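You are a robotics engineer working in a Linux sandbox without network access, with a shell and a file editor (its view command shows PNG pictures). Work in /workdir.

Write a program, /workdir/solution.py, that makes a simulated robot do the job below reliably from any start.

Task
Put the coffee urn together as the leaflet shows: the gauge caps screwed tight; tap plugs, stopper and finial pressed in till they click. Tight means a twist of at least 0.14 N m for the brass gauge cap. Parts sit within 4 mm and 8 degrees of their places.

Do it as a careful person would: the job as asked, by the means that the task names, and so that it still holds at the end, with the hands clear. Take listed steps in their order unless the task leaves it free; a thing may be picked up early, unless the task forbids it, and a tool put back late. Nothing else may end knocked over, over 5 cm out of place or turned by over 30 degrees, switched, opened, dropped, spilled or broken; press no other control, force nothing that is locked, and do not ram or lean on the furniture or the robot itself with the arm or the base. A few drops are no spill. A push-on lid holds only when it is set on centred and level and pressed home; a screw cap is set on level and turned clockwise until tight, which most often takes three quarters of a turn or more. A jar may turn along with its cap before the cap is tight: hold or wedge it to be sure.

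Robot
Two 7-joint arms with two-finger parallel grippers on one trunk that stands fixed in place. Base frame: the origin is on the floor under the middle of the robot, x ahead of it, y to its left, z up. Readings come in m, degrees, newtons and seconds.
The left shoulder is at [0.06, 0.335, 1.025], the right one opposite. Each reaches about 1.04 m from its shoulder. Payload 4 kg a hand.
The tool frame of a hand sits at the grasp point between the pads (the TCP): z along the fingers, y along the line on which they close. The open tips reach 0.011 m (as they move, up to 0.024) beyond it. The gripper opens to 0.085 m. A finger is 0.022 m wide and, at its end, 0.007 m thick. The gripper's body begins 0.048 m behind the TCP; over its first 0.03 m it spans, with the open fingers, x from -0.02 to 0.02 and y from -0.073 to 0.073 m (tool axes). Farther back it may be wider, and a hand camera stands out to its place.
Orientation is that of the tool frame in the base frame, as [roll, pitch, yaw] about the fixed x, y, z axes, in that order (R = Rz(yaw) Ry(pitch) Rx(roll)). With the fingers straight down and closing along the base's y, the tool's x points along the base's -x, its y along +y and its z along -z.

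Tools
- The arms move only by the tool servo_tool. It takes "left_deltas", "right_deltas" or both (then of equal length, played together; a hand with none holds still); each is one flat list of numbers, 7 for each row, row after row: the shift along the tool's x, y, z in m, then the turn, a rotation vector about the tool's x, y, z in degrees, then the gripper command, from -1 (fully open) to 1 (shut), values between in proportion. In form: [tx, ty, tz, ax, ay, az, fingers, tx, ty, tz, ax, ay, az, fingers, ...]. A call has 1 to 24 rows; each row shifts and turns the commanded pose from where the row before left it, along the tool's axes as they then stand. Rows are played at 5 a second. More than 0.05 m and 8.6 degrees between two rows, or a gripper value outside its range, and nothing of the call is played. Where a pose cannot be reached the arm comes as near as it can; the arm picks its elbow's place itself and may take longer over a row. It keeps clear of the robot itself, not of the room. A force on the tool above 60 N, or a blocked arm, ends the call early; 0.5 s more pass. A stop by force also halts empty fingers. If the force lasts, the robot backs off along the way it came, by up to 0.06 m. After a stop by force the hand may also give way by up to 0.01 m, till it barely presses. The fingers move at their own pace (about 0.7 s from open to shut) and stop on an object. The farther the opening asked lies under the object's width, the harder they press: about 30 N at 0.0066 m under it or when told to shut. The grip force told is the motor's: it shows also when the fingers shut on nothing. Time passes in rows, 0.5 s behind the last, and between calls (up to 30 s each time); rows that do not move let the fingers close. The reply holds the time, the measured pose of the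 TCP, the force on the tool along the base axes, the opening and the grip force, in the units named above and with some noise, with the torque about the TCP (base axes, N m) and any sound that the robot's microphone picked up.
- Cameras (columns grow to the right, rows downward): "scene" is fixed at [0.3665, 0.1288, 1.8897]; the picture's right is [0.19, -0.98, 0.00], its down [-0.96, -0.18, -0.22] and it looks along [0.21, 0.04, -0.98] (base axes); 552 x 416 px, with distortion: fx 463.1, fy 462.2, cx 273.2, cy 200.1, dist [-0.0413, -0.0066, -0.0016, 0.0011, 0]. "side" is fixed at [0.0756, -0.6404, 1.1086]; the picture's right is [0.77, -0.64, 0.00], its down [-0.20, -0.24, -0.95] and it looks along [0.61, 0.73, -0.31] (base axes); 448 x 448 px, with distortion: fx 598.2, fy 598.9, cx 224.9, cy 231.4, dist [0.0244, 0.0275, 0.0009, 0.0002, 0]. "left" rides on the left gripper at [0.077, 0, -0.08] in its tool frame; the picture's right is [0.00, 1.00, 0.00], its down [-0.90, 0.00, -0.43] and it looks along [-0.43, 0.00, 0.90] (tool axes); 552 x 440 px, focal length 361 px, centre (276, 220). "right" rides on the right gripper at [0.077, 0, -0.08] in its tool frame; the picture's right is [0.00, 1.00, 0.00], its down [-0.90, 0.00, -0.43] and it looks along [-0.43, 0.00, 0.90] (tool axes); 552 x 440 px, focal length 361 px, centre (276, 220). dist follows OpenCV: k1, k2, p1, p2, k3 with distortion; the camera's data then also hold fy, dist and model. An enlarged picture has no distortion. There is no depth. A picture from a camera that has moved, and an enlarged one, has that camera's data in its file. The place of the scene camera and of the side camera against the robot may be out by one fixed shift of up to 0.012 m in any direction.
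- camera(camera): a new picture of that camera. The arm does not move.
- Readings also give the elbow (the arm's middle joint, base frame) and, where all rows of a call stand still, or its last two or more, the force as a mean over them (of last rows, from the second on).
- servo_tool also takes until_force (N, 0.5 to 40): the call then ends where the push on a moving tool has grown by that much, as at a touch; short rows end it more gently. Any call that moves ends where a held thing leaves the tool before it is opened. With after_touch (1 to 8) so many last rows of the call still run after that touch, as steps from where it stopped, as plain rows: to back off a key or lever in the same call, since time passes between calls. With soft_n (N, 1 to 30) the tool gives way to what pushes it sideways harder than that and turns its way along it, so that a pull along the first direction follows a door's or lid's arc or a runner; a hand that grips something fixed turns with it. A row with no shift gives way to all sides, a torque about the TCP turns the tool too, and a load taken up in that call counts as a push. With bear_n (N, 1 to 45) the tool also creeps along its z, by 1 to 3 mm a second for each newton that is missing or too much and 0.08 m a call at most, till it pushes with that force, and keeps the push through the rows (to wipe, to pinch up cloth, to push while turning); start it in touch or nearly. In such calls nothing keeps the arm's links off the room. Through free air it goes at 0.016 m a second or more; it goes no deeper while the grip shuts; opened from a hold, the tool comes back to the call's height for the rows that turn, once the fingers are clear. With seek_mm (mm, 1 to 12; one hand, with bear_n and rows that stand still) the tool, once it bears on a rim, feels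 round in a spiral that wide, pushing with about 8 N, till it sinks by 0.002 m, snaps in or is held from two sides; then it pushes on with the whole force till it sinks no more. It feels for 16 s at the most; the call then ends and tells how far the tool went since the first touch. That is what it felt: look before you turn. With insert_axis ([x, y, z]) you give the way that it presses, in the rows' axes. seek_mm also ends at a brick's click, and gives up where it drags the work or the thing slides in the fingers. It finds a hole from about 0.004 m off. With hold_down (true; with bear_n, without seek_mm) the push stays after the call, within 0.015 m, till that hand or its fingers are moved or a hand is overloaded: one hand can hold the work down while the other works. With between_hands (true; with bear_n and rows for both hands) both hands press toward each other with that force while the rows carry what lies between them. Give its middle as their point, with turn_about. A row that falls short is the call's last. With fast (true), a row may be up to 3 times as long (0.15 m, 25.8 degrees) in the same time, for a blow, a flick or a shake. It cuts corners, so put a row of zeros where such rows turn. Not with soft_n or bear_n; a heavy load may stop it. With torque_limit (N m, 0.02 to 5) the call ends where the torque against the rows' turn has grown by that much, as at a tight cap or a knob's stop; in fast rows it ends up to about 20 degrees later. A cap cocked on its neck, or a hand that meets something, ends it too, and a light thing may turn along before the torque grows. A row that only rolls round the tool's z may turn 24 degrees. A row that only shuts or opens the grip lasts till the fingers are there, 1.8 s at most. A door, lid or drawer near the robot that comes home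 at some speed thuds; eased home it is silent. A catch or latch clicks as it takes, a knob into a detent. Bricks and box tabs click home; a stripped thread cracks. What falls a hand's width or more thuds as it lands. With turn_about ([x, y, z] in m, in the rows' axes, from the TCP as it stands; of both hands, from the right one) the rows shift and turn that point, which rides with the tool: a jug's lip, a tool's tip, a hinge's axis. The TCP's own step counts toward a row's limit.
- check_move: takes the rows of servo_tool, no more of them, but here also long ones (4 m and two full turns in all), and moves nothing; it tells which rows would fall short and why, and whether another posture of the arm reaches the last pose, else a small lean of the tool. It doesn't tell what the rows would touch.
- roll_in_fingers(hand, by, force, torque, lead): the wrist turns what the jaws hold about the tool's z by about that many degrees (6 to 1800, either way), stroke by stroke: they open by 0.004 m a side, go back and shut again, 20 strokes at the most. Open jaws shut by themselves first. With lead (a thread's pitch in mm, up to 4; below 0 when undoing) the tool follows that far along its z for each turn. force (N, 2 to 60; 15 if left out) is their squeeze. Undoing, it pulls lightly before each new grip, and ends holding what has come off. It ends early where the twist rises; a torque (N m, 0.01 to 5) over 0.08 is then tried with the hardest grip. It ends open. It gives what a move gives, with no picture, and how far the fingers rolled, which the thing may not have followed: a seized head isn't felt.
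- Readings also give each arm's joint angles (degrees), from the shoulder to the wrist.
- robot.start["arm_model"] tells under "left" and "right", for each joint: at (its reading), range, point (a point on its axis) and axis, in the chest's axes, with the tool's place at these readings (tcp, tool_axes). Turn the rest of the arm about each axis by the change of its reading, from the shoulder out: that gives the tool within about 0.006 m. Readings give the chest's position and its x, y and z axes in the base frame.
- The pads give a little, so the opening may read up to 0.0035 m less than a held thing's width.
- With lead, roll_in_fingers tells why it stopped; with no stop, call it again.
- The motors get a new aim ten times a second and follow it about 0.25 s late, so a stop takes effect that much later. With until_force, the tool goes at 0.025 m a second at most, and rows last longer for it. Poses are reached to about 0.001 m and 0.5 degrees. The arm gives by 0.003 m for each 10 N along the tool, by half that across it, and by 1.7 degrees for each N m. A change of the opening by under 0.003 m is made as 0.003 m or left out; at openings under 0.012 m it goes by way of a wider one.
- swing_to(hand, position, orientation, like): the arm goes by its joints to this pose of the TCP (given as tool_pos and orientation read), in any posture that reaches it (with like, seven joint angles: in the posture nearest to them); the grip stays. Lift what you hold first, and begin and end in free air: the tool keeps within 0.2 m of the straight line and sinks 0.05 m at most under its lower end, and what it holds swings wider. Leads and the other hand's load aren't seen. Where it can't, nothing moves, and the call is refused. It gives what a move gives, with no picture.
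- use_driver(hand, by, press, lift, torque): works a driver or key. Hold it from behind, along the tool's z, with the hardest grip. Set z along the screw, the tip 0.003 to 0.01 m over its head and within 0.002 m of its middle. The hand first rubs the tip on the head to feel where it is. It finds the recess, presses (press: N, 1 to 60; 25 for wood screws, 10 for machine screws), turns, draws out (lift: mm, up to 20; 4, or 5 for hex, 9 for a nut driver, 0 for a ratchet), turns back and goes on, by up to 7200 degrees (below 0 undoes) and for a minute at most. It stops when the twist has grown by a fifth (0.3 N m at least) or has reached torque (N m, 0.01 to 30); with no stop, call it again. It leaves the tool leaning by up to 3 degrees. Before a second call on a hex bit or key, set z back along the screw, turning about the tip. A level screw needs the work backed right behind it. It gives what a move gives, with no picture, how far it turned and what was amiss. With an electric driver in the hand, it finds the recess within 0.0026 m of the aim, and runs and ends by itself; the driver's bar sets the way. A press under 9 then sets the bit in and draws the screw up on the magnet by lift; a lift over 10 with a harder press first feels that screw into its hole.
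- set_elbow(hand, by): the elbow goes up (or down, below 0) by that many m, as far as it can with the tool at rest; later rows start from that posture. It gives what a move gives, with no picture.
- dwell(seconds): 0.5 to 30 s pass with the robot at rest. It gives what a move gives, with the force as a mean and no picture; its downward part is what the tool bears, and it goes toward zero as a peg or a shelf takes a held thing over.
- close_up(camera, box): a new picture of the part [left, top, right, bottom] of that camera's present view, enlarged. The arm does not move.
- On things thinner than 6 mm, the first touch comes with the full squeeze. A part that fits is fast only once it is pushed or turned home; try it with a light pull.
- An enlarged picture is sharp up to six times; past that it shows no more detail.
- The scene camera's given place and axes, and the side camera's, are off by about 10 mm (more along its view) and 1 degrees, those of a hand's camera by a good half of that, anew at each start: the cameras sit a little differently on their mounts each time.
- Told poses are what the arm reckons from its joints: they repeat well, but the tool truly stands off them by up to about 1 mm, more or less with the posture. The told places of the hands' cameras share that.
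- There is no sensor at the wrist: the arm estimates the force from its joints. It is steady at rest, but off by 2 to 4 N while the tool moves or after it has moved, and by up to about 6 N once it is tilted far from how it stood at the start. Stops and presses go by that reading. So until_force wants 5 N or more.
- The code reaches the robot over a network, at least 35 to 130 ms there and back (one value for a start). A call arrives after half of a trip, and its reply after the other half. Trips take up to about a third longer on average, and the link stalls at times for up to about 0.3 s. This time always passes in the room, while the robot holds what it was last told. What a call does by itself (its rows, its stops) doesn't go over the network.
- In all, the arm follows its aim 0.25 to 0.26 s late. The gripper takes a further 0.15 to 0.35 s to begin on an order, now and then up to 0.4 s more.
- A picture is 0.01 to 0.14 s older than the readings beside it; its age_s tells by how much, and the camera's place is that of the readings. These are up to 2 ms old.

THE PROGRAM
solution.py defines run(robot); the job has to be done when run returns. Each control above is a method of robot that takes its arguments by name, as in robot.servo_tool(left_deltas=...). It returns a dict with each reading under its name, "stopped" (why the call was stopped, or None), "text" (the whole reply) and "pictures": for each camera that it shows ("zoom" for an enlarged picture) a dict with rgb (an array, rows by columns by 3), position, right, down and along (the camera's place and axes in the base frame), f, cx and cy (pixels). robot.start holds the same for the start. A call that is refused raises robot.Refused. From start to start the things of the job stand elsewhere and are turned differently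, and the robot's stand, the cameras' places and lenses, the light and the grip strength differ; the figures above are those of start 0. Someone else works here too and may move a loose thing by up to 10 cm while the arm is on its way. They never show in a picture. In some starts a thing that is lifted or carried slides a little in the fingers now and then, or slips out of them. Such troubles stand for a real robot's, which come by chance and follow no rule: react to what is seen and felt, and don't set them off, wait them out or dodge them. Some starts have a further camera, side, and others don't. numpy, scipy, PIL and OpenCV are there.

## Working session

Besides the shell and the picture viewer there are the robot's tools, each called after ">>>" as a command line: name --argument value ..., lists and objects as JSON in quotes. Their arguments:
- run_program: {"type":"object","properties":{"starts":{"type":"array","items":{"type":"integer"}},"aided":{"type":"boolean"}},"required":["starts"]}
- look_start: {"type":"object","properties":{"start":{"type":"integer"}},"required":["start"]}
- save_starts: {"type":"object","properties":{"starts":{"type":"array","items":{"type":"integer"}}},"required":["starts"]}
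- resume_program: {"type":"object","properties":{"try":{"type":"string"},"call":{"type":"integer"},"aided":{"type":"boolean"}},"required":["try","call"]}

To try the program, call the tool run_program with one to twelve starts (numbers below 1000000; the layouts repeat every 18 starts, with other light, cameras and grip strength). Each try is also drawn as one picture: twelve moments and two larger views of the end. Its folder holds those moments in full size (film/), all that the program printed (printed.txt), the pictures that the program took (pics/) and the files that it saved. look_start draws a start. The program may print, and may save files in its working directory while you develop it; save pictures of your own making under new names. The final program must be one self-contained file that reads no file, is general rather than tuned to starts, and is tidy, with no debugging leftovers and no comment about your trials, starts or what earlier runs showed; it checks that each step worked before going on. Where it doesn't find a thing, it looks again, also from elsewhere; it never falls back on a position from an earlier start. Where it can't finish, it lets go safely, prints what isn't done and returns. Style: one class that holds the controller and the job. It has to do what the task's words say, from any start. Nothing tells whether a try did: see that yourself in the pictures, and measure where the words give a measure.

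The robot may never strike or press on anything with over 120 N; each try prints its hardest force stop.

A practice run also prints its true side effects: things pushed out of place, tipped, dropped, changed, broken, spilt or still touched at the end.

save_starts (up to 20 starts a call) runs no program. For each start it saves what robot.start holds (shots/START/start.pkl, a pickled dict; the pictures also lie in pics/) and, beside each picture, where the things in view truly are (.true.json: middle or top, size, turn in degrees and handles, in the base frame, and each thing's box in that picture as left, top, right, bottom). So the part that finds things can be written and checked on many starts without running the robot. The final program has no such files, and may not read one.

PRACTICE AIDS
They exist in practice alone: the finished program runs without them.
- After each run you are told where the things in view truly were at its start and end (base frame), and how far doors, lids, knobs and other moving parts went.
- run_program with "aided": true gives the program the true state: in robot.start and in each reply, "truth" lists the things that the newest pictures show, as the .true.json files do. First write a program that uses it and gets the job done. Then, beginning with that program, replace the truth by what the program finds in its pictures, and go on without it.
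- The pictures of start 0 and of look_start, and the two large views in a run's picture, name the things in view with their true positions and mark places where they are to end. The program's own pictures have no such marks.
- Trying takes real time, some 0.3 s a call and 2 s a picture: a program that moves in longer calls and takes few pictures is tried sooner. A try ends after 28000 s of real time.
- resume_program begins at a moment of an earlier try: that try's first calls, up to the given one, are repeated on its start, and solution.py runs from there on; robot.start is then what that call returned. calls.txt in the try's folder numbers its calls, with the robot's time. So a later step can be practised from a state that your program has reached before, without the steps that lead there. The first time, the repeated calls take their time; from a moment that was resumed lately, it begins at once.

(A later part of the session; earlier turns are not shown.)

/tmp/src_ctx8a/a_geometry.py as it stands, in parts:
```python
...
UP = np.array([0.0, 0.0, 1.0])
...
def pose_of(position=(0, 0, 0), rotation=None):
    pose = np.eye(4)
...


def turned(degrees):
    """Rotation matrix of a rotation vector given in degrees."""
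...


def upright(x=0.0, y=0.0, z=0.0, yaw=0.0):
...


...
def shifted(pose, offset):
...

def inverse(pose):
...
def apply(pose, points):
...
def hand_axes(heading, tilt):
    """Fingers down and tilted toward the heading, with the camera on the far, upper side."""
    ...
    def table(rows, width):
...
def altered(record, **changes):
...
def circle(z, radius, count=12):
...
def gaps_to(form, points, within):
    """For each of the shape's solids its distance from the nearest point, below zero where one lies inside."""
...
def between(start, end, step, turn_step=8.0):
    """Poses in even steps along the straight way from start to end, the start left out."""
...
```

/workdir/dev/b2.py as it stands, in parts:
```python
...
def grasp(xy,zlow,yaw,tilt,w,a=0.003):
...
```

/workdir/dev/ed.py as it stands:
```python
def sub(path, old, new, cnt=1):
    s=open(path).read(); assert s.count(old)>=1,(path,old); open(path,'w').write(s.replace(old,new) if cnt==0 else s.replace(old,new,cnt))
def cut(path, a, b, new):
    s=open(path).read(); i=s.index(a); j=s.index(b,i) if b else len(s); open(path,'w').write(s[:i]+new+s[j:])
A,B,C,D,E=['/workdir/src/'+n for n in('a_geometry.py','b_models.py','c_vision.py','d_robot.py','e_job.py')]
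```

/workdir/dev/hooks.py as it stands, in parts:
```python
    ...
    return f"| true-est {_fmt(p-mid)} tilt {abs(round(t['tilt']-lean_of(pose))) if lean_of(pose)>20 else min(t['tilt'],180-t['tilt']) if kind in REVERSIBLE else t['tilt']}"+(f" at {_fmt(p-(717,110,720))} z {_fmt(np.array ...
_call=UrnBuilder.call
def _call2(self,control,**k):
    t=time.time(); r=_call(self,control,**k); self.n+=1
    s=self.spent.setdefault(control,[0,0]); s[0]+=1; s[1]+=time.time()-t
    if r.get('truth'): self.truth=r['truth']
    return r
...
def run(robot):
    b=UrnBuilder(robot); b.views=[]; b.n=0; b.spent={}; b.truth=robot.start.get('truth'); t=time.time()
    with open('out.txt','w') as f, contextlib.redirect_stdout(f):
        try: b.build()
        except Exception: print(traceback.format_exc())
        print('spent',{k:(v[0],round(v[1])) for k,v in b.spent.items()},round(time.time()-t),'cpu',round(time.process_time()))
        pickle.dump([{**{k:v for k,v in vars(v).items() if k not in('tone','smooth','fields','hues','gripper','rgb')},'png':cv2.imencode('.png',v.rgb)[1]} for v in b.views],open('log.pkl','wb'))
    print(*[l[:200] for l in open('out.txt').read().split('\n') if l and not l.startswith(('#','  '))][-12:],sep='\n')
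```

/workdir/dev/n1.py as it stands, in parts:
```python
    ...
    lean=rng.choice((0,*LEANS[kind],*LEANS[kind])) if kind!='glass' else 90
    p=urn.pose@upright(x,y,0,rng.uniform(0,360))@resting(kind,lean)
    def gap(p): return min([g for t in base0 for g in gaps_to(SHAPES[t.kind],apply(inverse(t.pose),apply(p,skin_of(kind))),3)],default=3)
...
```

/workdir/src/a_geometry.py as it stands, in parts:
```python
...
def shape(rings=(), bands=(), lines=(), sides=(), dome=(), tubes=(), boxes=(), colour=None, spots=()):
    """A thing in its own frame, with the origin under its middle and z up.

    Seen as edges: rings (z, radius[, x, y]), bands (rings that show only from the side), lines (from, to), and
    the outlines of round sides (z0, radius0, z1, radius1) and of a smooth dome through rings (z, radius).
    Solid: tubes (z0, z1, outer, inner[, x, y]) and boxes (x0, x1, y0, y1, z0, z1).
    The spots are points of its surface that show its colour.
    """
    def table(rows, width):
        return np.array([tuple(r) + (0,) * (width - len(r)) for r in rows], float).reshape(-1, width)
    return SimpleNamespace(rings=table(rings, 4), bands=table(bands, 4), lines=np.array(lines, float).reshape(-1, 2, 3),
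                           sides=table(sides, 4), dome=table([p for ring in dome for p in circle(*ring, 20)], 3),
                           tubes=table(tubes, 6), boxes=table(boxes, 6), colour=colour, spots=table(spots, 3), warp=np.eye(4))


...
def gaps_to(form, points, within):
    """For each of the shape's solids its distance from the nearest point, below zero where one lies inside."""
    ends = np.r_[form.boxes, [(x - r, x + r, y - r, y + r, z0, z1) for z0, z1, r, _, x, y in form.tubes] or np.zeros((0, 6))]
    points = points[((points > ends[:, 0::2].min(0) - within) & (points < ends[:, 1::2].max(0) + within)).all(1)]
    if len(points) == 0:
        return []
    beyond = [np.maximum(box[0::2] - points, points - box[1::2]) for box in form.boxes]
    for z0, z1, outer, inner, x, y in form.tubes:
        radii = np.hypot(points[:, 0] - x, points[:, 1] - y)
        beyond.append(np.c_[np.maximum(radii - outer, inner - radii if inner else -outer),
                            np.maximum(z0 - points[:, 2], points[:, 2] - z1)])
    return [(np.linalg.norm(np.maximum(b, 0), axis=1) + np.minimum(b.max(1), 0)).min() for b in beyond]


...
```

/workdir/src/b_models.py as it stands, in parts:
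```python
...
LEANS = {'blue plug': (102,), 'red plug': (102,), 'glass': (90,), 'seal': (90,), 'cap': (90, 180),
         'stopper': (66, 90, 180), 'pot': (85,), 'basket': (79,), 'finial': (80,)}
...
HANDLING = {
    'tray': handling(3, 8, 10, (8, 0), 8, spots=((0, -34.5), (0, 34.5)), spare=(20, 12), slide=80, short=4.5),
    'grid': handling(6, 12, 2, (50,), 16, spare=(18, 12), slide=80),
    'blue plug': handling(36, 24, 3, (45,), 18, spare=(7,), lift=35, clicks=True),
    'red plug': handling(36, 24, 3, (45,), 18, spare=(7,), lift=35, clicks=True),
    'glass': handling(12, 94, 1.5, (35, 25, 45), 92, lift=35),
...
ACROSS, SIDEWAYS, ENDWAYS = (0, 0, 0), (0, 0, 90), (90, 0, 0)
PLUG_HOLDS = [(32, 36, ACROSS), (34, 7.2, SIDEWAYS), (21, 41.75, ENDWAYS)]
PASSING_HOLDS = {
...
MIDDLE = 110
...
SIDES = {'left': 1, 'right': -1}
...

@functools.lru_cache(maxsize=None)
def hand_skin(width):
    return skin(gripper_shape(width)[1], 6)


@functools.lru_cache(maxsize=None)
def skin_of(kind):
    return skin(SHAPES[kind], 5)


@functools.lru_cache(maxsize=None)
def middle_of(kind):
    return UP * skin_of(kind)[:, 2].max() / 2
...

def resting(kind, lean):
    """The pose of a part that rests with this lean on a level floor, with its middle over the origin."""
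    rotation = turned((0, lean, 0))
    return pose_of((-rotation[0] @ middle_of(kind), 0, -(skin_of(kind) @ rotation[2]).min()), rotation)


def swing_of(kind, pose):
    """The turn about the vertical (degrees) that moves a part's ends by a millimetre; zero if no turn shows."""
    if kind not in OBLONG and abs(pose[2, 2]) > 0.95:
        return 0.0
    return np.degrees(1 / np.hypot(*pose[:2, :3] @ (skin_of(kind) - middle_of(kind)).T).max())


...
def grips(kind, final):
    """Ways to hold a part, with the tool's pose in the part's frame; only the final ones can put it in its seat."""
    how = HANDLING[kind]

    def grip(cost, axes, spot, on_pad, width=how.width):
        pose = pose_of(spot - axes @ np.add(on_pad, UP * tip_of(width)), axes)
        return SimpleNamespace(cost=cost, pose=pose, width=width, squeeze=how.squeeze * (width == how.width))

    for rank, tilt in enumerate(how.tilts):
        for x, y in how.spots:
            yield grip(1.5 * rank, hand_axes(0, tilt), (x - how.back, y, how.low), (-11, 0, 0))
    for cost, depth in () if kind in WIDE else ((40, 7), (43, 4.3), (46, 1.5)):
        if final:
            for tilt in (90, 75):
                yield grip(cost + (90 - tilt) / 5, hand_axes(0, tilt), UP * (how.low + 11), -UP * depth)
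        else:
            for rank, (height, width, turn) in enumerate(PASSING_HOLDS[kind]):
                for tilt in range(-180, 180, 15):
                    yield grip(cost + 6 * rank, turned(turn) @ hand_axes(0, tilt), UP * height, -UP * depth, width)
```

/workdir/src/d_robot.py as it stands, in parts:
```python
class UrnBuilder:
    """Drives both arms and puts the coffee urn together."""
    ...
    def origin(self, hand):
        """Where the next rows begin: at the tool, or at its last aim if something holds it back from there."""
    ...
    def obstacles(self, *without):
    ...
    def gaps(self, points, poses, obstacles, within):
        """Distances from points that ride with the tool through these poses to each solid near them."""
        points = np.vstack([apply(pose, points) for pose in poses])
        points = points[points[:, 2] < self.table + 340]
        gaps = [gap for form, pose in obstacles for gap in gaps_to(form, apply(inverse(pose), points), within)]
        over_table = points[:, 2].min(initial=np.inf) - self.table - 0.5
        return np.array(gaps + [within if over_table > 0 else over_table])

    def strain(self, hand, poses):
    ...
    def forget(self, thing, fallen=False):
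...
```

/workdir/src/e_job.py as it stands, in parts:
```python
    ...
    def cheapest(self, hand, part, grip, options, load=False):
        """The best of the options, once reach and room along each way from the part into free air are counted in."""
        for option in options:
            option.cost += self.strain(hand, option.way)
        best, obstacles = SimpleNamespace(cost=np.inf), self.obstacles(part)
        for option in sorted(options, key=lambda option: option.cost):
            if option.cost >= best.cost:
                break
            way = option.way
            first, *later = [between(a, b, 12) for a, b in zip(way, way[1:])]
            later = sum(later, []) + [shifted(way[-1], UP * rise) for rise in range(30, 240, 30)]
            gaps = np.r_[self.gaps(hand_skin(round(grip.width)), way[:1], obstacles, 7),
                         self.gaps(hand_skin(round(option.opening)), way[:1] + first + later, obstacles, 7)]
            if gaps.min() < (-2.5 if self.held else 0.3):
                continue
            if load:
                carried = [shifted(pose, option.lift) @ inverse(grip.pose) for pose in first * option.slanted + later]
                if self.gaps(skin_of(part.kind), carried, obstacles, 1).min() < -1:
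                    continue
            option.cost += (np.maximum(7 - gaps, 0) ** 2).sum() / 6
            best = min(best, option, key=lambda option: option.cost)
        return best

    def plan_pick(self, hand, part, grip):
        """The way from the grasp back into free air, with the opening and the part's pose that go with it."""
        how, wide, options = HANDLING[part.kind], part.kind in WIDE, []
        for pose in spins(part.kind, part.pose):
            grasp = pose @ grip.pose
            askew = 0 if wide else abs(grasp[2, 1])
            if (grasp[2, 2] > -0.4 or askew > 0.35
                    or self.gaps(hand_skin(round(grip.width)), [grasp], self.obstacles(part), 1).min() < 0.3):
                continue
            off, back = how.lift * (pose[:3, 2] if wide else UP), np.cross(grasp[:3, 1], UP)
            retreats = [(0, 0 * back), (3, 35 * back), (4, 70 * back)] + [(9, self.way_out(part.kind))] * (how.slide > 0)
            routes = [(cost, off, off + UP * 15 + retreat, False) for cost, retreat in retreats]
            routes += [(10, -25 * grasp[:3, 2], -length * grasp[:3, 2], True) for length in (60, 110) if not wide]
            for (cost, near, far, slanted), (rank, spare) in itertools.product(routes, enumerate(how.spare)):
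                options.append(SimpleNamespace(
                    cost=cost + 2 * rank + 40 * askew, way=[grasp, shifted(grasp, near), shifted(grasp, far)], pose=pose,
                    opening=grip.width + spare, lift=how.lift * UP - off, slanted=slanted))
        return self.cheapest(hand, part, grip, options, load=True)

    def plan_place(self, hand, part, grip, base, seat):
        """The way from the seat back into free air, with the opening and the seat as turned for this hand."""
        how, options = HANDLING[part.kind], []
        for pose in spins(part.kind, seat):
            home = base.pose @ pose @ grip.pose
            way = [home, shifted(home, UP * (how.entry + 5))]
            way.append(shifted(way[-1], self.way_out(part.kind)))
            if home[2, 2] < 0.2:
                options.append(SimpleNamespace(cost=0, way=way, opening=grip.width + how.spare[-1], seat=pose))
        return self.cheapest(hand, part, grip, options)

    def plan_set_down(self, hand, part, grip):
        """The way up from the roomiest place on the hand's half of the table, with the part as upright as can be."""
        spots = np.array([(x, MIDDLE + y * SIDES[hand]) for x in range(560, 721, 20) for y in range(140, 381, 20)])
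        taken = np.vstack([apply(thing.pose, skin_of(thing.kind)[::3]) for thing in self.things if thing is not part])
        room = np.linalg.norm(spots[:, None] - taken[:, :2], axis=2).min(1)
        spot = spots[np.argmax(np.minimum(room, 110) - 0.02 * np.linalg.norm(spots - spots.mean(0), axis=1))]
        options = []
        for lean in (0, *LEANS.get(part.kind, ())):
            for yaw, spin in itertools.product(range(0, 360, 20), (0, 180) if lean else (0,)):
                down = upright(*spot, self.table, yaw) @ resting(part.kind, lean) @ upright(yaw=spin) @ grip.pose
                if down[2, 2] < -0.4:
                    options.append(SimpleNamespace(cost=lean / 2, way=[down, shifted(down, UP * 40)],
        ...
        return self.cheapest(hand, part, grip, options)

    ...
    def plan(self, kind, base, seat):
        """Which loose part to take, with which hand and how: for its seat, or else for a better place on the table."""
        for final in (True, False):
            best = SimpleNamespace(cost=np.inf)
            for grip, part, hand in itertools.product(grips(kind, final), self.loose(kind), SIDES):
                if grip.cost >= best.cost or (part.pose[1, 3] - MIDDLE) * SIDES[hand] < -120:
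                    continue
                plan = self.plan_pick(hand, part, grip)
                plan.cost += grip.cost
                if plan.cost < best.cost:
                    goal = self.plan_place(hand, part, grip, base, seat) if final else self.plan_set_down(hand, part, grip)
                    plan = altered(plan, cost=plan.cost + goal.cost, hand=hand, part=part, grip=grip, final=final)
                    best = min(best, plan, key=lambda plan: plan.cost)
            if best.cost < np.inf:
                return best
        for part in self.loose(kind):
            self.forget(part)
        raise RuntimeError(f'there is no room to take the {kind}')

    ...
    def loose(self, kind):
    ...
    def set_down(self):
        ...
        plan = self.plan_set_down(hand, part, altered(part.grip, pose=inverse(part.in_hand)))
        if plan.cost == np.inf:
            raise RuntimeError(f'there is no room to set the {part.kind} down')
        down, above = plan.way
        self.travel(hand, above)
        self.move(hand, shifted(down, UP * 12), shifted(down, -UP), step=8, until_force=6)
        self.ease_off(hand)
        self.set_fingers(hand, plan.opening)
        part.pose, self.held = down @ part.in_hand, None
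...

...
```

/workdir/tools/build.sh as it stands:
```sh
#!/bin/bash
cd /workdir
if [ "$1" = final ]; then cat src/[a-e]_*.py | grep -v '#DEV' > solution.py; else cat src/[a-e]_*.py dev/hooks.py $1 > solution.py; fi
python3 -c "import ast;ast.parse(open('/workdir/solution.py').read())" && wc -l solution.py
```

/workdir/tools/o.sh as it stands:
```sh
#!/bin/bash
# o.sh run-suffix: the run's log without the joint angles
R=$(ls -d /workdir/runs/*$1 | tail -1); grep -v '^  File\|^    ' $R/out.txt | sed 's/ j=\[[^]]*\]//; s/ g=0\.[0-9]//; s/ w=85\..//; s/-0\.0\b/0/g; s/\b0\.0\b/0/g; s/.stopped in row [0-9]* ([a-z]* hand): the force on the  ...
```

```bash
kill -- -$(cat /tmp/bash_jobs.1000/4eaa393bd9bd/pid); cd /workdir; cat > /tmp/e.py <<'E'
exec(open('/workdir/dev/ed.py').read())
sub(B,"PLUG_HOLDS = [(32, 36, ACROSS), (34, 7.2, SIDEWAYS), (21, 41.75, ENDWAYS)]","PLUG_HOLDS = [(23, 36, ACROSS), (34, 7.2, SIDEWAYS), (6, 12, ACROSS), (21, 41.75, ENDWAYS)]")
sub(B,"""                for tilt in range(-180, 180, 15):
                    yield grip(cost + 6 * rank, turned(turn) @ hand_axes(0, tilt), UP * height, -UP * depth, width)
""","""                for axes in (turned(turn) @ hand_axes(0, tilt) for tilt in range(-180, 180, 15)):
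                    lean = min((lean for lean, rest in rests(kind) if rest[2, :3] @ axes[:, 2] < -0.4), default=np.inf)
                    yield grip(cost + 6 * rank + lean / 2, axes, UP * height, -UP * depth, width)
""")
cut(B,"def resting(","def swing_of(",'''@functools.lru_cache(maxsize=None)
def rests(kind):
    """The leans and poses in which a part rests on a level floor, with its middle over the origin."""
    found = []
    for lean, spin in itertools.product((0, *LEANS.get(kind, ())), (0, 180)):
        rotation = turned((0, lean, 0)) @ turned(UP * spin)
        position = -rotation[0] @ middle_of(kind), 0, -(skin_of(kind) @ rotation[2]).min()
        found.append((lean, pose_of(position, rotation)))
    return found[1:]


''')
cut(E,"        for lean in (0, *LEANS.get(part.kind, ())):","        return self.cheapest(hand, part, grip, options)\n\n    def way_out","""        for (lean, rest), yaw in itertools.product(rests(part.kind), range(0, 360, 20)):
            down = upright(*spot, self.table, yaw) @ rest @ grip.pose
            if down[2, 2] < -0.4:
                options.append(SimpleNamespace(cost=lean / 2, way=[down, shifted(down, UP * 40)],
                                               opening=grip.width + HANDLING[part.kind].spare[-1]))
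""")
sub(E,"""            if (grasp[2, 2] > -0.4 or askew > 0.35
                    or self.gaps(hand_skin(round(grip.width)), [grasp], self.obstacles(part), 1).min() < 0.3):
                continue
""","""            if grasp[2, 2] > -0.4 or askew > 0.35:
                continue
""")
sub(E,"""        best, obstacles = SimpleNamespace(cost=np.inf), self.obstacles(part)
        for option in sorted(options, key=lambda option: option.cost):
            if option.cost >= best.cost:
                break
            way = option.way
            first, *later = [between(a, b, 12) for a, b in zip(way, way[1:])]
            later = sum(later, []) + [shifted(way[-1], UP * rise) for rise in range(30, 240, 30)]
            gaps = np.r_[self.gaps(hand_skin(round(grip.width)), way[:1], obstacles, 7),
                         self.gaps(hand_skin(round(option.opening)), way[:1] + first + later, obstacles, 7)]
            if gaps.min() < (-2.5 if self.held else 0.3):
                continue
""","""        best, obstacles, least = SimpleNamespace(cost=np.inf), self.obstacles(part), -2.5 if self.held else 0.3
        for option in sorted(options, key=lambda option: option.cost):
            if option.cost >= best.cost:
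                break
            way, opened = option.way, hand_skin(round(option.opening))
            if self.gaps(opened, way[:1], obstacles, 1).min() < least:
                continue
            first, *later = [between(a, b, 12) for a, b in zip(way, way[1:])]
            later = sum(later, []) + [shifted(way[-1], UP * rise) for rise in range(30, 240, 30)]
            gaps = np.r_[self.gaps(hand_skin(round(grip.width)), way[:1], obstacles, 7),
                         self.gaps(opened, way[:1] + first + later, obstacles, 7)]
            if gaps.min() < least:
                continue
""")
cut(E,"        for final in (True, False):","        for part in self.loose(kind):\n            self.forget(part)","""        for final in (True, False):
            plans = []
            for grip, part, hand in itertools.product(sorted(grips(kind, final), key=lambda grip: grip.cost),
                                                      self.loose(kind), SIDES):
                if grip.cost >= min((plan.cost for plan in plans), default=np.inf) or len(plans) > 11:
                    break
                if (part.pose[1, 3] - MIDDLE) * SIDES[hand] < -120:
                    continue
                plan = self.plan_pick(hand, part, grip)
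                if plan.cost < np.inf:
                    end = self.plan_place(hand, part, grip, base, seat) if final else self.plan_set_down(hand, part, grip)
                    cost = grip.cost + plan.cost + end.cost
                    plans += [altered(plan, cost=cost, hand=hand, part=part, grip=grip, final=final)] * (end.cost < np.inf)
            if plans:
                return min(plans, key=lambda plan: plan.cost)
""")
sub(D,"""        points = points[points[:, 2] < self.table + 340]
        gaps = [gap for form, pose in obstacles for gap in gaps_to(form, apply(inverse(pose), points), within)]
        over_table = points[:, 2].min(initial=np.inf) - self.table - 0.5
        return np.array(gaps + [within if over_table > 0 else over_table])
""","""        points = points[np.argsort(points[:, 2])]
        over_table = points[0, 2] - self.table - 0.5
        gaps = [within if over_table > 0 else over_table]
        for form, pose in obstacles:
            top = np.searchsorted(points[:, 2], apply(pose, form.corners)[:, 2].max() + within)
            gaps += gaps_to(form, apply(inverse(pose), points[:top]), within)
        return np.array(gaps)
""")
sub(A,"""    return SimpleNamespace(rings=table(rings, 4), bands=table(bands, 4), lines=np.array(lines, float).reshape(-1, 2, 3),
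                           sides=table(sides, 4), dome=table([p for ring in dome for p in circle(*ring, 20)], 3),
                           tubes=table(tubes, 6), boxes=table(boxes, 6), colour=colour, spots=table(spots, 3), warp=np.eye(4))
""","""    bounds = [*boxes, *((x - r, x + r, y - r, y + r, z0, z1) for z0, z1, r, _, x, y in table(tubes, 6))]
    corners = [corner for box in bounds for corner in itertools.product(box[:2], box[2:4], box[4:])]
    return SimpleNamespace(rings=table(rings, 4), bands=table(bands, 4), lines=np.array(lines, float).reshape(-1, 2, 3),
                           sides=table(sides, 4), dome=table([p for ring in dome for p in circle(*ring, 20)], 3),
                           tubes=table(tubes, 6), boxes=table(boxes, 6), corners=table(corners, 3),
                           colour=colour, spots=table(spots, 3), warp=np.eye(4))
""")
sub(A,"""    ends = np.r_[form.boxes, [(x - r, x + r, y - r, y + r, z0, z1) for z0, z1, r, _, x, y in form.tubes] or np.zeros((0, 6))]
    points = points[((points > ends[:, 0::2].min(0) - within) & (points < ends[:, 1::2].max(0) + within)).all(1)]
""","""    points = points[((points > form.corners.min(0) - within) & (points < form.corners.max(0) + within)).all(1)]
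""")
s=open('dev/n1.py').read().replace("@resting(kind,lean)","@[r for l,r in rests(kind) if l==lean][0]"); open('dev/n1.py','w').write(s)
E
python3 /tmp/e.py; (timeout 400 python3 dev/n1.py cap 24 > /tmp/n_cap.txt 2>&1 &  timeout 400 python3 dev/n1.py 'red plug' 24 > /tmp/n_red.txt 2>&1; wait); cat /tmp/n_cap.txt /tmp/n_red.txt
```

```text
Traceback (most recent call last):
  File "/workdir/dev/n1.py", line 22, in <module>
    try: pl=s.plan(kind,s.one_of(base),seat); r=f"{'final' if pl.final else 'pass'} {pl.hand} w{pl.grip.width} cost {pl.cost:.0f} world {180-lean_of(pl.way[0]):.0f} {'slanted' if pl.slanted else ''}"
            ~~~~~~^^^^^^^^^^^^^^^^^^^^^^^^^^
  File "<string>", line 1371, in plan
TypeError: can't multiply sequence by non-int of type 'numpy.bool'
Traceback (most recent call last):
  File "/workdir/dev/n1.py", line 22, in <module>
    try: pl=s.plan(kind,s.one_of(base),seat); r=f"{'final' if pl.final else 'pass'} {pl.hand} w{pl.grip.width} cost {pl.cost:.0f} world {180-lean_of(pl.way[0]):.0f} {'slanted' if pl.slanted else ''}"
            ~~~~~~^^^^^^^^^^^^^^^^^^^^^^^^^^
  File "<string>", line 1371, in plan
TypeError: can't multiply sequence by non-int of type 'numpy.bool'
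```

```bash
cd /workdir; cat > /tmp/e.py <<'E'
exec(open('/workdir/dev/ed.py').read())
sub(B,"    return found[1:]\n","    return found\n")
sub(E,"""                if plan.cost < np.inf:
                    end = self.plan_place(hand, part, grip, base, seat) if final else self.plan_set_down(hand, part, grip)
                    cost = grip.cost + plan.cost + end.cost
                    plans += [altered(plan, cost=cost, hand=hand, part=part, grip=grip, final=final)] * (end.cost < np.inf)
""","""                if plan.cost == np.inf:
                    continue
                end = self.plan_place(hand, part, grip, base, seat) if final else self.plan_set_down(hand, part, grip)
                if end.cost < np.inf:
                    cost = grip.cost + plan.cost + end.cost
                    plans.append(altered(plan, cost=cost, hand=hand, part=part, grip=grip, final=final))
""")
sub(D,"""        points = points[np.argsort(points[:, 2])]
        over_table = points[0, 2] - self.table - 0.5
        gaps = [within if over_table > 0 else over_table]
        for form, pose in obstacles:
            top = np.searchsorted(points[:, 2], apply(pose, form.corners)[:, 2].max() + within)
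            gaps += gaps_to(form, apply(inverse(pose), points[:top]), within)
""","""        heights = points[:, 2].copy()
        over_table = heights.min() - self.table - 0.5
        gaps = [within if over_table > 0 else over_table]
        for form, pose in obstacles:
            low = points[heights < apply(pose, form.corners)[:, 2].max() + within]
            gaps += gaps_to(form, apply(inverse(pose), low), within)
""")
E
python3 /tmp/e.py; (timeout 400 python3 dev/n1.py cap 24 > /tmp/n_cap.txt 2>&1 &  timeout 400 python3 dev/n1.py 'red plug' 24 > /tmp/n_red.txt 2>&1; wait); cat /tmp/n_cap.txt /tmp/n_red.txt
```

```text
-85 -85 z0 lean 90: pass right w28 cost 170 world 30  52.3s
-69 -108 z0 lean 0: final right w27.6 cost 2 world 35  4.0s
-146 -49 z18 lean 180: pass left w27.6 cost 158 world 30 slanted 57.5s
-144 -33 z18 lean 90: pass left w28 cost 167 world 45 slanted 35.0s
-127 -102 z0 lean 90: pass right w27.6 cost 144 world 45  13.3s
-26 -146 z0 lean 0: final right w27.6 cost 3 world 35  0.5s
-28 -114 z0 lean 180: pass left w27.6 cost 133 world 60  11.5s
-71 -146 z0 lean 0: final right w27.6 cost 1 world 25  0.1s
-33 -134 z0 lean 90: final right w27.6 cost 67 world 21  1.8s
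-40 -96 z0 lean 0: final right w27.6 cost 6 world 45  5.7s
-94 -17 z4 lean 0: NOROOM 98.6s
-134 -131 z0 lean 180: pass right w27.6 cost 134 world 60  4.1s
-44 -136 z0 lean 180: pass right w27.6 cost 134 world 60  3.9s
-143 -106 z0 lean 90: final left w27.6 cost 48 world 15  1.7s
-96 -103 z0 lean 90: final right w27.6 cost 77 world 15  4.9s
-142 -105 z0 lean 180: pass right w27.6 cost 134 world 60  6.8s
-177 -132 z0 lean 90: final right w27.6 cost 41 world 0  0.2s
-96 -103 z0 lean 90: final right w27.6 cost 52 world 15  4.6s
-91 7 z4 lean 180: NOROOM 76.5s
-42 -129 z0 lean 180: pass right w27.6 cost 134 world 60  6.4s
-103 -123 z0 lean 180: pass right w27.6 cost 134 world 60  4.0s
-85 -85 z0 lean 0: pass right w7.2 cost 50 world 45  4.8s
-69 -108 z0 lean 0: final right w36 cost 2 world 45  0.1s
-146 -49 z18 lean 102: NOROOM 7.9s
-144 -33 z18 lean 102: NOROOM 8.7s
-127 -102 z0 lean 0: final right w36 cost 1 world 45  0.2s
-26 -146 z0 lean 0: final right w36 cost 2 world 45  0.1s
-28 -114 z0 lean 102: NOROOM 5.4s
-71 -146 z0 lean 0: final right w36 cost 2 world 45  0.1s
-33 -134 z0 lean 102: NOROOM 6.0s
-40 -96 z0 lean 0: pass right w7.2 cost 59 world 60  14.2s
-94 -17 z4 lean 0: NOROOM 9.1s
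-101 -7 z4 lean 0: NOROOM 8.7s
-134 -131 z0 lean 102: pass right w12 cost 120 world 42  7.7s
-44 -136 z0 lean 102: NOROOM 4.9s
-143 -106 z0 lean 102: final left w36 cost 51 world 12  1.6s
-175 11 z18 lean 0: pass right w7.2 cost 52 world 60  6.6s
-96 -103 z0 lean 102: NOROOM 11.4s
-142 -105 z0 lean 102: final left w36 cost 53 world 12  1.4s
-177 -132 z0 lean 102: pass right w12 cost 155 world 18  3.8s
-96 -103 z0 lean 102: final right w36 cost 55 world 12  0.8s
-42 -129 z0 lean 102: final right w36 cost 62 world 12  0.4s
-103 -123 z0 lean 102: pass right w12 cost 155 world 3  3.3s
-73 47 z4 lean 0: NOROOM 5.3s
-77 48 z4 lean 0: NOROOM 4.7s
red plug 10 of 24
```

```bash
cd /workdir; python3 - <<'E'
s=open('dev/hooks.py').read()
s=s.replace("""    t=time.time(); r=_call(self,control,**k); self.n+=1
""","""    if time.time()-self.began>CAP[0]: raise KeyboardInterrupt('time cap')
    t=time.time(); r=_call(self,control,**k); self.n+=1
""").replace("_call=UrnBuilder.call\n","_call=UrnBuilder.call\nCAP=[1500]\n").replace("b.views=[];","b.views=[]; b.began=time.time();").replace("except Exception: print(traceback.format_exc())","except (Exception,KeyboardInterrupt): print(traceback.format_exc())")
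open('dev/hooks.py','w').write(s)
E
tools/build.sh
```

```text
1783 solution.py
```

>>> run_program --starts '[112,113,114,115]' --aided true

```text
start 112: the program ran to its end; ended at 946 s after 548 calls; force stops 0; side effects: none; picture: runs/049_start112/film.png
truly, at the start (base frame, m): inner coffee pot middle [0.764, 0.279, 0.78], turned -90.0 degrees; brass filter basket middle [0.765, 0.427, 0.75], turned -98.0 degrees; water spreader middle [0.563, 0.498, 0.733], turned -76.0 degrees; domed urn lid middle [0.85, -0.247, 0.765], turned -62.0 degrees; urn drip tray middle [0.543, 0.313, 0.73], turned -82.0 degrees; black drip grid middle [0.647, 0.304, 0.734], turned -94.0 degrees; gauge glass middle [0.606, -0.133, 0.777], turned -89.0 degrees; orange gauge seal middle [0.512, -0.062, 0.724], turned -86.0 degrees; gauge glass middle [0.607, -0.18, 0.777], turned -89.0 degrees; orange gauge seal middle [0.548, -0.124, 0.724], turned -64.0 degrees; brass finial middle [0.593, -0.077, 0.738], turned -74.0 degrees; brass gauge cap middle [0.665, -0.201, 0.734], turned -108.0 degrees; blue tap plug middle [0.608, -0.23, 0.748], turned -89.0 degrees; brass gauge cap middle [0.536, -0.234, 0.734], turned -99.0 degrees; red tap plug middle [0.608, -0.286, 0.748], turned -89.0 degrees; black filler stopper middle [0.519, -0.287, 0.734], turned -91.0 degrees
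truly, at the end (base frame, m): inner coffee pot middle [0.716, 0.11, 0.87], turned -106.0 degrees; brass filter basket middle [0.717, 0.11, 0.915], turned -127.0 degrees; water spreader middle [0.717, 0.11, 0.936], turned -106.0 degrees; domed urn lid middle [0.717, 0.11, 0.955], turned -31.0 degrees; urn drip tray middle [0.567, 0.11, 0.734], turned -90.0 degrees; black drip grid middle [0.567, 0.11, 0.742], turned -90.0 degrees; gauge glass middle [0.623, 0.07, 0.875], turned -73.0 degrees; orange gauge seal middle [0.623, 0.15, 0.919], turned -60.0 degrees; gauge glass middle [0.623, 0.15, 0.875], turned -58.0 degrees; orange gauge seal middle [0.623, 0.07, 0.919], turned -73.0 degrees; brass finial middle [0.717, 0.11, 1.009], turned -104.0 degrees; brass gauge cap middle [0.623, 0.15, 0.92], turned -78.0 degrees; blue tap plug middle [0.567, 0.15, 0.831], turned -90.0 degrees; brass gauge cap middle [0.623, 0.07, 0.92], turned -84.0 degrees; red tap plug middle [0.567, 0.07, 0.831], turned -90.0 degrees; black filler stopper middle [0.717, 0.011, 0.908], turned 29.0 degrees
Trying again: the seal got stuck on the end of the glass.
Trying again: the seal has to be taken anew.
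The coffee urn is put together.
spent {'servo_tool': (306, 210), 'swing_to': (13, 12), 'check_move': (67, 17), 'camera': (130, 57), 'close_up': (27, 16), 'roll_in_fingers': (4, 100), 'dwell': (1, 0)} 597 cpu 127

start 113: the program ran to its end; ended at 1094 s after 602 calls; force stops 0; side effects: none; picture: runs/049_start113/film.png
truly, at the start (base frame, m): inner coffee pot middle [0.769, 0.302, 0.78], turned -85.0 degrees; brass filter basket middle [0.716, 0.489, 0.75], turned -117.0 degrees; water spreader middle [0.564, 0.444, 0.733], turned -74.0 degrees; domed urn lid middle [0.869, -0.16, 0.765], turned -66.0 degrees; urn drip tray middle [0.541, 0.278, 0.73], turned -93.0 degrees; black drip grid middle [0.649, 0.281, 0.734], turned -86.0 degrees; gauge glass middle [0.64, -0.14, 0.777], turned -99.0 degrees; orange gauge seal middle [0.563, -0.053, 0.724], turned -104.0 degrees; gauge glass middle [0.632, -0.186, 0.777], turned -99.0 degrees; orange gauge seal middle [0.541, -0.136, 0.724], turned -74.0 degrees; brass finial middle [0.736, -0.083, 0.738], turned -107.0 degrees; brass gauge cap middle [0.645, -0.064, 0.734], turned -58.0 degrees; blue tap plug middle [0.624, -0.235, 0.748], turned -99.0 degrees; brass gauge cap middle [0.545, -0.201, 0.734], turned -94.0 degrees; red tap plug middle [0.615, -0.291, 0.748], turned -99.0 degrees; black filler stopper middle [0.556, -0.317, 0.734], turned -105.0 degrees
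truly, at the end (base frame, m): inner coffee pot middle [0.716, 0.109, 0.87], turned -100.0 degrees; brass filter basket middle [0.718, 0.109, 0.915], turned -148.0 degrees; water spreader middle [0.718, 0.109, 0.936], turned -104.0 degrees; domed urn lid middle [0.718, 0.11, 0.955], turned -45.0 degrees; urn drip tray middle [0.566, 0.11, 0.734], turned -90.0 degrees; black drip grid middle [0.567, 0.111, 0.742], turned -90.0 degrees; gauge glass middle [0.623, 0.149, 0.875], turned -75.0 degrees; orange gauge seal middle [0.623, 0.149, 0.919], turned -90.0 degrees; gauge glass middle [0.623, 0.07, 0.875], turned -90.0 degrees; orange gauge seal middle [0.623, 0.07, 0.919], turned -90.0 degrees; brass finial middle [0.718, 0.11, 1.009], turned -93.0 degrees; brass gauge cap middle [0.623, 0.07, 0.92], turned -43.0 degrees; blue tap plug middle [0.567, 0.149, 0.831], turned -88.0 degrees; brass gauge cap middle [0.623, 0.15, 0.92], turned -61.0 degrees; red tap plug middle [0.567, 0.07, 0.831], turned -92.0 degrees; black filler stopper middle [0.717, 0.011, 0.908], turned -75.0 degrees
Trying again: the fingers did not get round the red plug.
Trying again: the fingers did not get round the red plug.
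Trying again: the fingers did not get round the seal.
The coffee urn is put together.
spent {'servo_tool': (318, 237), 'swing_to': (14, 15), 'check_move': (80, 30), 'camera': (141, 60), 'close_up': (43, 26), 'roll_in_fingers': (4, 98), 'dwell': (2, 1)} 734 cpu 211

start 114: the program ran to its end; ended at 1068 s after 643 calls; force stops 0; side effects: none; picture: runs/049_start114/film.png
truly, at the start (base frame, m): inner coffee pot middle [0.763, 0.29, 0.78], turned -84.0 degrees; brass filter basket middle [0.767, 0.482, 0.75], turned -89.0 degrees; water spreader middle [0.569, 0.508, 0.733], turned -118.0 degrees; domed urn lid middle [0.859, -0.139, 0.765], turned -94.0 degrees; urn drip tray middle [0.542, 0.329, 0.73], turned -91.0 degrees; black drip grid middle [0.642, 0.287, 0.734], turned -86.0 degrees; gauge glass middle [0.621, -0.125, 0.777], turned -84.0 degrees; orange gauge seal middle [0.552, -0.045, 0.724], turned -95.0 degrees; gauge glass middle [0.625, -0.172, 0.777], turned -84.0 degrees; orange gauge seal middle [0.516, -0.041, 0.724], turned -92.0 degrees; brass finial middle [0.619, -0.045, 0.738], turned -61.0 degrees; brass gauge cap middle [0.509, -0.095, 0.734], turned -92.0 degrees; blue tap plug middle [0.63, -0.222, 0.748], turned -84.0 degrees; brass gauge cap middle [0.561, -0.214, 0.734], turned -92.0 degrees; red tap plug middle [0.636, -0.278, 0.748], turned -84.0 degrees; black filler stopper middle [0.565, -0.311, 0.734], turned -89.0 degrees
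truly, at the end (base frame, m): inner coffee pot middle [0.718, 0.11, 0.87], turned -100.0 degrees; brass filter basket middle [0.717, 0.109, 0.915], turned -135.0 degrees; water spreader middle [0.717, 0.109, 0.936], turned -149.0 degrees; domed urn lid middle [0.717, 0.11, 0.955], turned -79.0 degrees; urn drip tray middle [0.566, 0.111, 0.734], turned -90.0 degrees; black drip grid middle [0.567, 0.112, 0.742], turned -90.0 degrees; gauge glass middle [0.623, 0.15, 0.875], turned -60.0 degrees; orange gauge seal middle [0.623, 0.15, 0.919], turned -76.0 degrees; gauge glass middle [0.623, 0.07, 0.875], turned -76.0 degrees; orange gauge seal middle [0.623, 0.07, 0.919], turned -93.0 degrees; brass finial middle [0.717, 0.11, 1.009], turned -62.0 degrees; brass gauge cap middle [0.623, 0.07, 0.92], turned -91.0 degrees; blue tap plug middle [0.567, 0.15, 0.831], turned -92.0 degrees; brass gauge cap middle [0.623, 0.15, 0.92], turned -77.0 degrees; red tap plug middle [0.567, 0.07, 0.831], turned -89.0 degrees; black filler stopper middle [0.717, 0.011, 0.908], turned 16.0 degrees
Trying again: the fingers did not get round the seal.
Trying again: the seal has slipped out of the fingers.
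Trying again: the seal got stuck on the end of the glass.
Trying again: the seal has to be taken anew.
Trying again: the seal got stuck on the end of the glass.
Trying again: the seal has to be taken anew.
The coffee urn is put together.
spent {'servo_tool': (353, 241), 'swing_to': (12, 11), 'check_move': (83, 24), 'camera': (149, 64), 'close_up': (42, 23), 'roll_in_fingers': (4, 93)} 686 cpu 170

start 115: the program ran to its end; ended at 888 s after 500 calls; force stops 0; side effects: none; picture: runs/049_start115/film.png
truly, at the start (base frame, m): inner coffee pot middle [0.769, 0.314, 0.78], turned -92.0 degrees; brass filter basket middle [0.717, 0.501, 0.75], turned -75.0 degrees; water spreader middle [0.555, 0.46, 0.733], turned -81.0 degrees; domed urn lid middle [0.848, -0.194, 0.765], turned -63.0 degrees; urn drip tray middle [0.554, 0.287, 0.73], turned -96.0 degrees; black drip grid middle [0.649, 0.285, 0.734], turned -90.0 degrees; gauge glass middle [0.609, -0.112, 0.777], turned -78.0 degrees; orange gauge seal middle [0.528, -0.037, 0.724], turned -118.0 degrees; gauge glass middle [0.619, -0.158, 0.777], turned -78.0 degrees; orange gauge seal middle [0.575, -0.05, 0.724], turned -90.0 degrees; brass finial middle [0.75, -0.043, 0.738], turned -70.0 degrees; brass gauge cap middle [0.538, -0.138, 0.734], turned -89.0 degrees; blue tap plug middle [0.63, -0.207, 0.748], turned -78.0 degrees; brass gauge cap middle [0.545, -0.183, 0.734], turned -82.0 degrees; red tap plug middle [0.642, -0.261, 0.748], turned -78.0 degrees; black filler stopper middle [0.531, -0.257, 0.734], turned -73.0 degrees
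truly, at the end (base frame, m): inner coffee pot middle [0.718, 0.11, 0.87], turned -108.0 degrees; brass filter basket middle [0.718, 0.11, 0.915], turned -105.0 degrees; water spreader middle [0.717, 0.111, 0.936], turned -111.0 degrees; domed urn lid middle [0.718, 0.111, 0.955], turned -48.0 degrees; urn drip tray middle [0.566, 0.11, 0.734], turned -90.0 degrees; black drip grid middle [0.567, 0.11, 0.742], turned -90.0 degrees; gauge glass middle [0.623, 0.07, 0.875], turned -75.0 degrees; orange gauge seal middle [0.623, 0.15, 0.919], turned -106.0 degrees; gauge glass middle [0.623, 0.15, 0.875], turned -44.0 degrees; orange gauge seal middle [0.623, 0.069, 0.919], turned -75.0 degrees; brass finial middle [0.718, 0.111, 1.009], turned -84.0 degrees; brass gauge cap middle [0.623, 0.15, 0.92], turned -119.0 degrees; blue tap plug middle [0.567, 0.15, 0.831], turned -90.0 degrees; brass gauge cap middle [0.623, 0.07, 0.92], turned -67.0 degrees; red tap plug middle [0.567, 0.07, 0.831], turned -91.0 degrees; black filler stopper middle [0.717, 0.011, 0.908], turned 32.0 degrees
The coffee urn is put together.
spent {'servo_tool': (279, 195), 'swing_to': (13, 13), 'check_move': (62, 17), 'camera': (123, 53), 'close_up': (18, 13), 'roll_in_fingers': (4, 90), 'dwell': (1, 1)} 559 cpu 122
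```

```bash
cd /workdir; tools/o.sh 049_start113 | grep -n -B12 -A3 'did not get round' | cut -c1-200 | head -90
```

```text
137-   lead red plug [567.4 69.5 840.4] 0.24 | true-est [44.5 -348.3 -92.3] tilt 150
138-#167 t=291 r [653.0 -297.5 1055.4] e[0.4 -0.6 0.5][0 -0.2 0] F[-1.3 -0.3 0.3] w=84.8  p65 p66
139-   examined red plug [614.4 -292.1 741.3] 0.00 (0.39 0.48) True | true-est [0.6 1.1 6.6] tilt 0
140-   pick red plug right 55.82 14.20 -9.23 180.00
141-   ! lean 0.00 final False w 7.20 world 0.00
142-#171 t=300 r [613.4 -291.8 823.8] e[-1.0 0.3 -0.6][-0.2 0 0.1] F[0.2 -0.5 -0.6] w=14.3  p67
143-   before [-1.2 -1.9 0] 0.46 | true-est [1.8 3.1 6.6] tilt 0
144-#173 t=301 r [612.6 -293.7 809.4] e[-0.6 0.4 0][0.3 0.2 -0.1] F[-0.8 -0.1 1.5] w=14.3 
145-#174 t=303 r [613.9 -294.3 774.7] e[0.7 -0.2 0.3][-0.1 0 -0.1] F[-0.2 2.1 0.8] w=14.3 
146-#175 t=304 r [613.9 -294.2 774.8]  F[-0.4 2.2 0.9] w=10.9 g=36.7 
147-#176 t=305 r [613.9 -294.2 774.8]  F[-0.2 2.1 0.7] w=13.5 
148-#177 t=307 r [613.6 -294.0 824.5] e[0.4 0.1 0.1][-0.1 0 -0.1] F[0.2 0 -0.8] w=13.5 
149:Trying again: the fingers did not get round the red plug.
150-#179 t=310 r [570.4 -161.9 1108.3] e[-1.8 0.1 0.1][0.1 0 0.1] F[0 2.9 -0.4]  p68 p69
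151-   lead red plug [613.9 -288.7 747.8] 0.42 | true-est [0.1 -2.3 0] tilt 0 p70
152-   lead red plug [567.4 69.5 840.4] 0.27 | true-est [43.5 -351.4 -92.3] tilt 150
153-#184 t=325 r [653.7 -297.3 1054.7] e[1.1 -0.4 -0.2][-0.2 -0.1 0.1] F[-2.2 -0.7 -0.4]  p71 p72
154-   examined red plug [613.5 -292.3 741.3] 0.00 (0.34 0.52) True | true-est [0.5 1.3 6.6] tilt 0
155-   pick red plug right 59.94 14.20 170.10 180.00
156-   ! lean 0.00 final False w 7.20 world 0.00
157-#188 t=336 r [613.3 -291.4 823.9] e[-0.2 0.9 -0.5][0.1 0.2 -0.1] F[-0.6 1.0 0.9] w=14.0  p73
158-   before [2.9 4.9 0] 0.46 | true-est [-2.4 -3.6 6.6] tilt 0
159-#190 t=338 r [615.8 -287.4 809.6] e[-0.6 0 0.3][-0.1 -0.4 0.1] F[-1.4 0.5 0.9] w=13.5 
160-#191 t=340 r [616.3 -287.7 774.7] e[-0.1 -0.3 0.4][0.2 0.3 0.1] F[-0.4 0.5 0.2] w=13.5 
161-#192 t=341 r [616.3 -287.7 774.9]  F[-0.8 1.1 -0.1] w=11.2 g=37.3 
162-#193 t=342 r [616.3 -287.6 774.9]  F[-0.6 1.0 -0.6] w=14.0 
163-#194 t=344 r [617.0 -287.2 824.3] e[0.6 0.2 0][0.1 0.1 0.1] F[0 0.5 -0.3] w=14.0 
164:Trying again: the fingers did not get round the red plug.
165-#196 t=348 r [592.7 114.2 1115.9] e[0.5 1.2 -2.3][-0.3 -0.3 -0.5] F[0.3 -0.4 0] w=84.8  p74 p75
166-   lead red plug [567.4 69.5 840.4] 0.21 | true-est [36.3 -385.0 -92.4] tilt 90
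167-#200 t=356 r [652.8 -297.0 1054.4] e[0.2 -0.1 -0.5][0.3 0.3 0.1] F[-1.2 0.9 -0.5] w=84.8  p76 p77
--
245-#280 t=470 r [617.4 66.6 984.1] e[-0.2 -0.5 0.2][0 0 0] F[0.2 0.3 -0.1] w=19.5  p100
246-#282 t=472 r [521.6 12.2 998.9] e[-0.3 0.2 -0.2][0 0 0.1] F[0.1 1.3 1.3] w=19.5  p101
247-   seated glass [-1.1 -0.2 1.0] 0.46 0.30 | true-est [1.2 0.1 -1.2] tilt 0 at [-94.0 -40.0 155.0] z [103.0 208.0] yaw -90.0
248-#285 t=475 r [572.8 -162.8 1108.7] e[0.6 -0.8 0.5][-0.2 0.1 0.2] F[-0.5 2.5 -1.1]  p102
249-   pick seal right 11.40 31.70 30.00 150.00
250-#288 t=480 r [559.3 -53.6 788.1] e[0.8 1.8 0.2][-0.2 0.1 -0.2] F[-1.6 0.1 0.3] w=32.0  p103
251-   before [0.2 0.1 -0.1] 0.78 | true-est [0.4 0 -0.9] tilt 0
252-#290 t=481 r [558.6 -56.0 772.2] e[-0.1 -0.7 -0.7][0.1 -0.2 0.3] F[-1.2 0.7 -0.1] w=32.0 
253-#291 t=483 r [558.4 -55.0 748.3] e[-0.3 0.3 0.4][0.3 0 0] F[-0.6 1.1 0.7] w=32.0 
254-#292 t=484 r [558.4 -55.0 748.3]  F[-0.6 1.1 0.7] w=13.3 
255-#293 t=485 r [558.4 -55.1 748.3]  F[-0.7 1.2 0.7] w=32.0 
256-#294 t=487 r [558.9 -54.5 788.3] e[0.2 0.8 0.4][0 0.1 0] F[-0.6 1.0 0.4] w=32.0 
257:Trying again: the fingers did not get round the seal.
258-#296 t=490 r [571.2 -161.3 1108.0] e[-1.0 0.7 -0.2][-0.3 0.1 0] F[-0.2 0.4 2.2]  p104 p105
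259-   lead seal [509.5 -137.4 728.6] 0.68 | true-est [-0.3 -2.0 -4.6] tilt 0 p106
260-   lead seal [536.1 -134.5 728.6] 0.65 | true-est [0.5 -1.5 -4.6] tilt 0 p107
```

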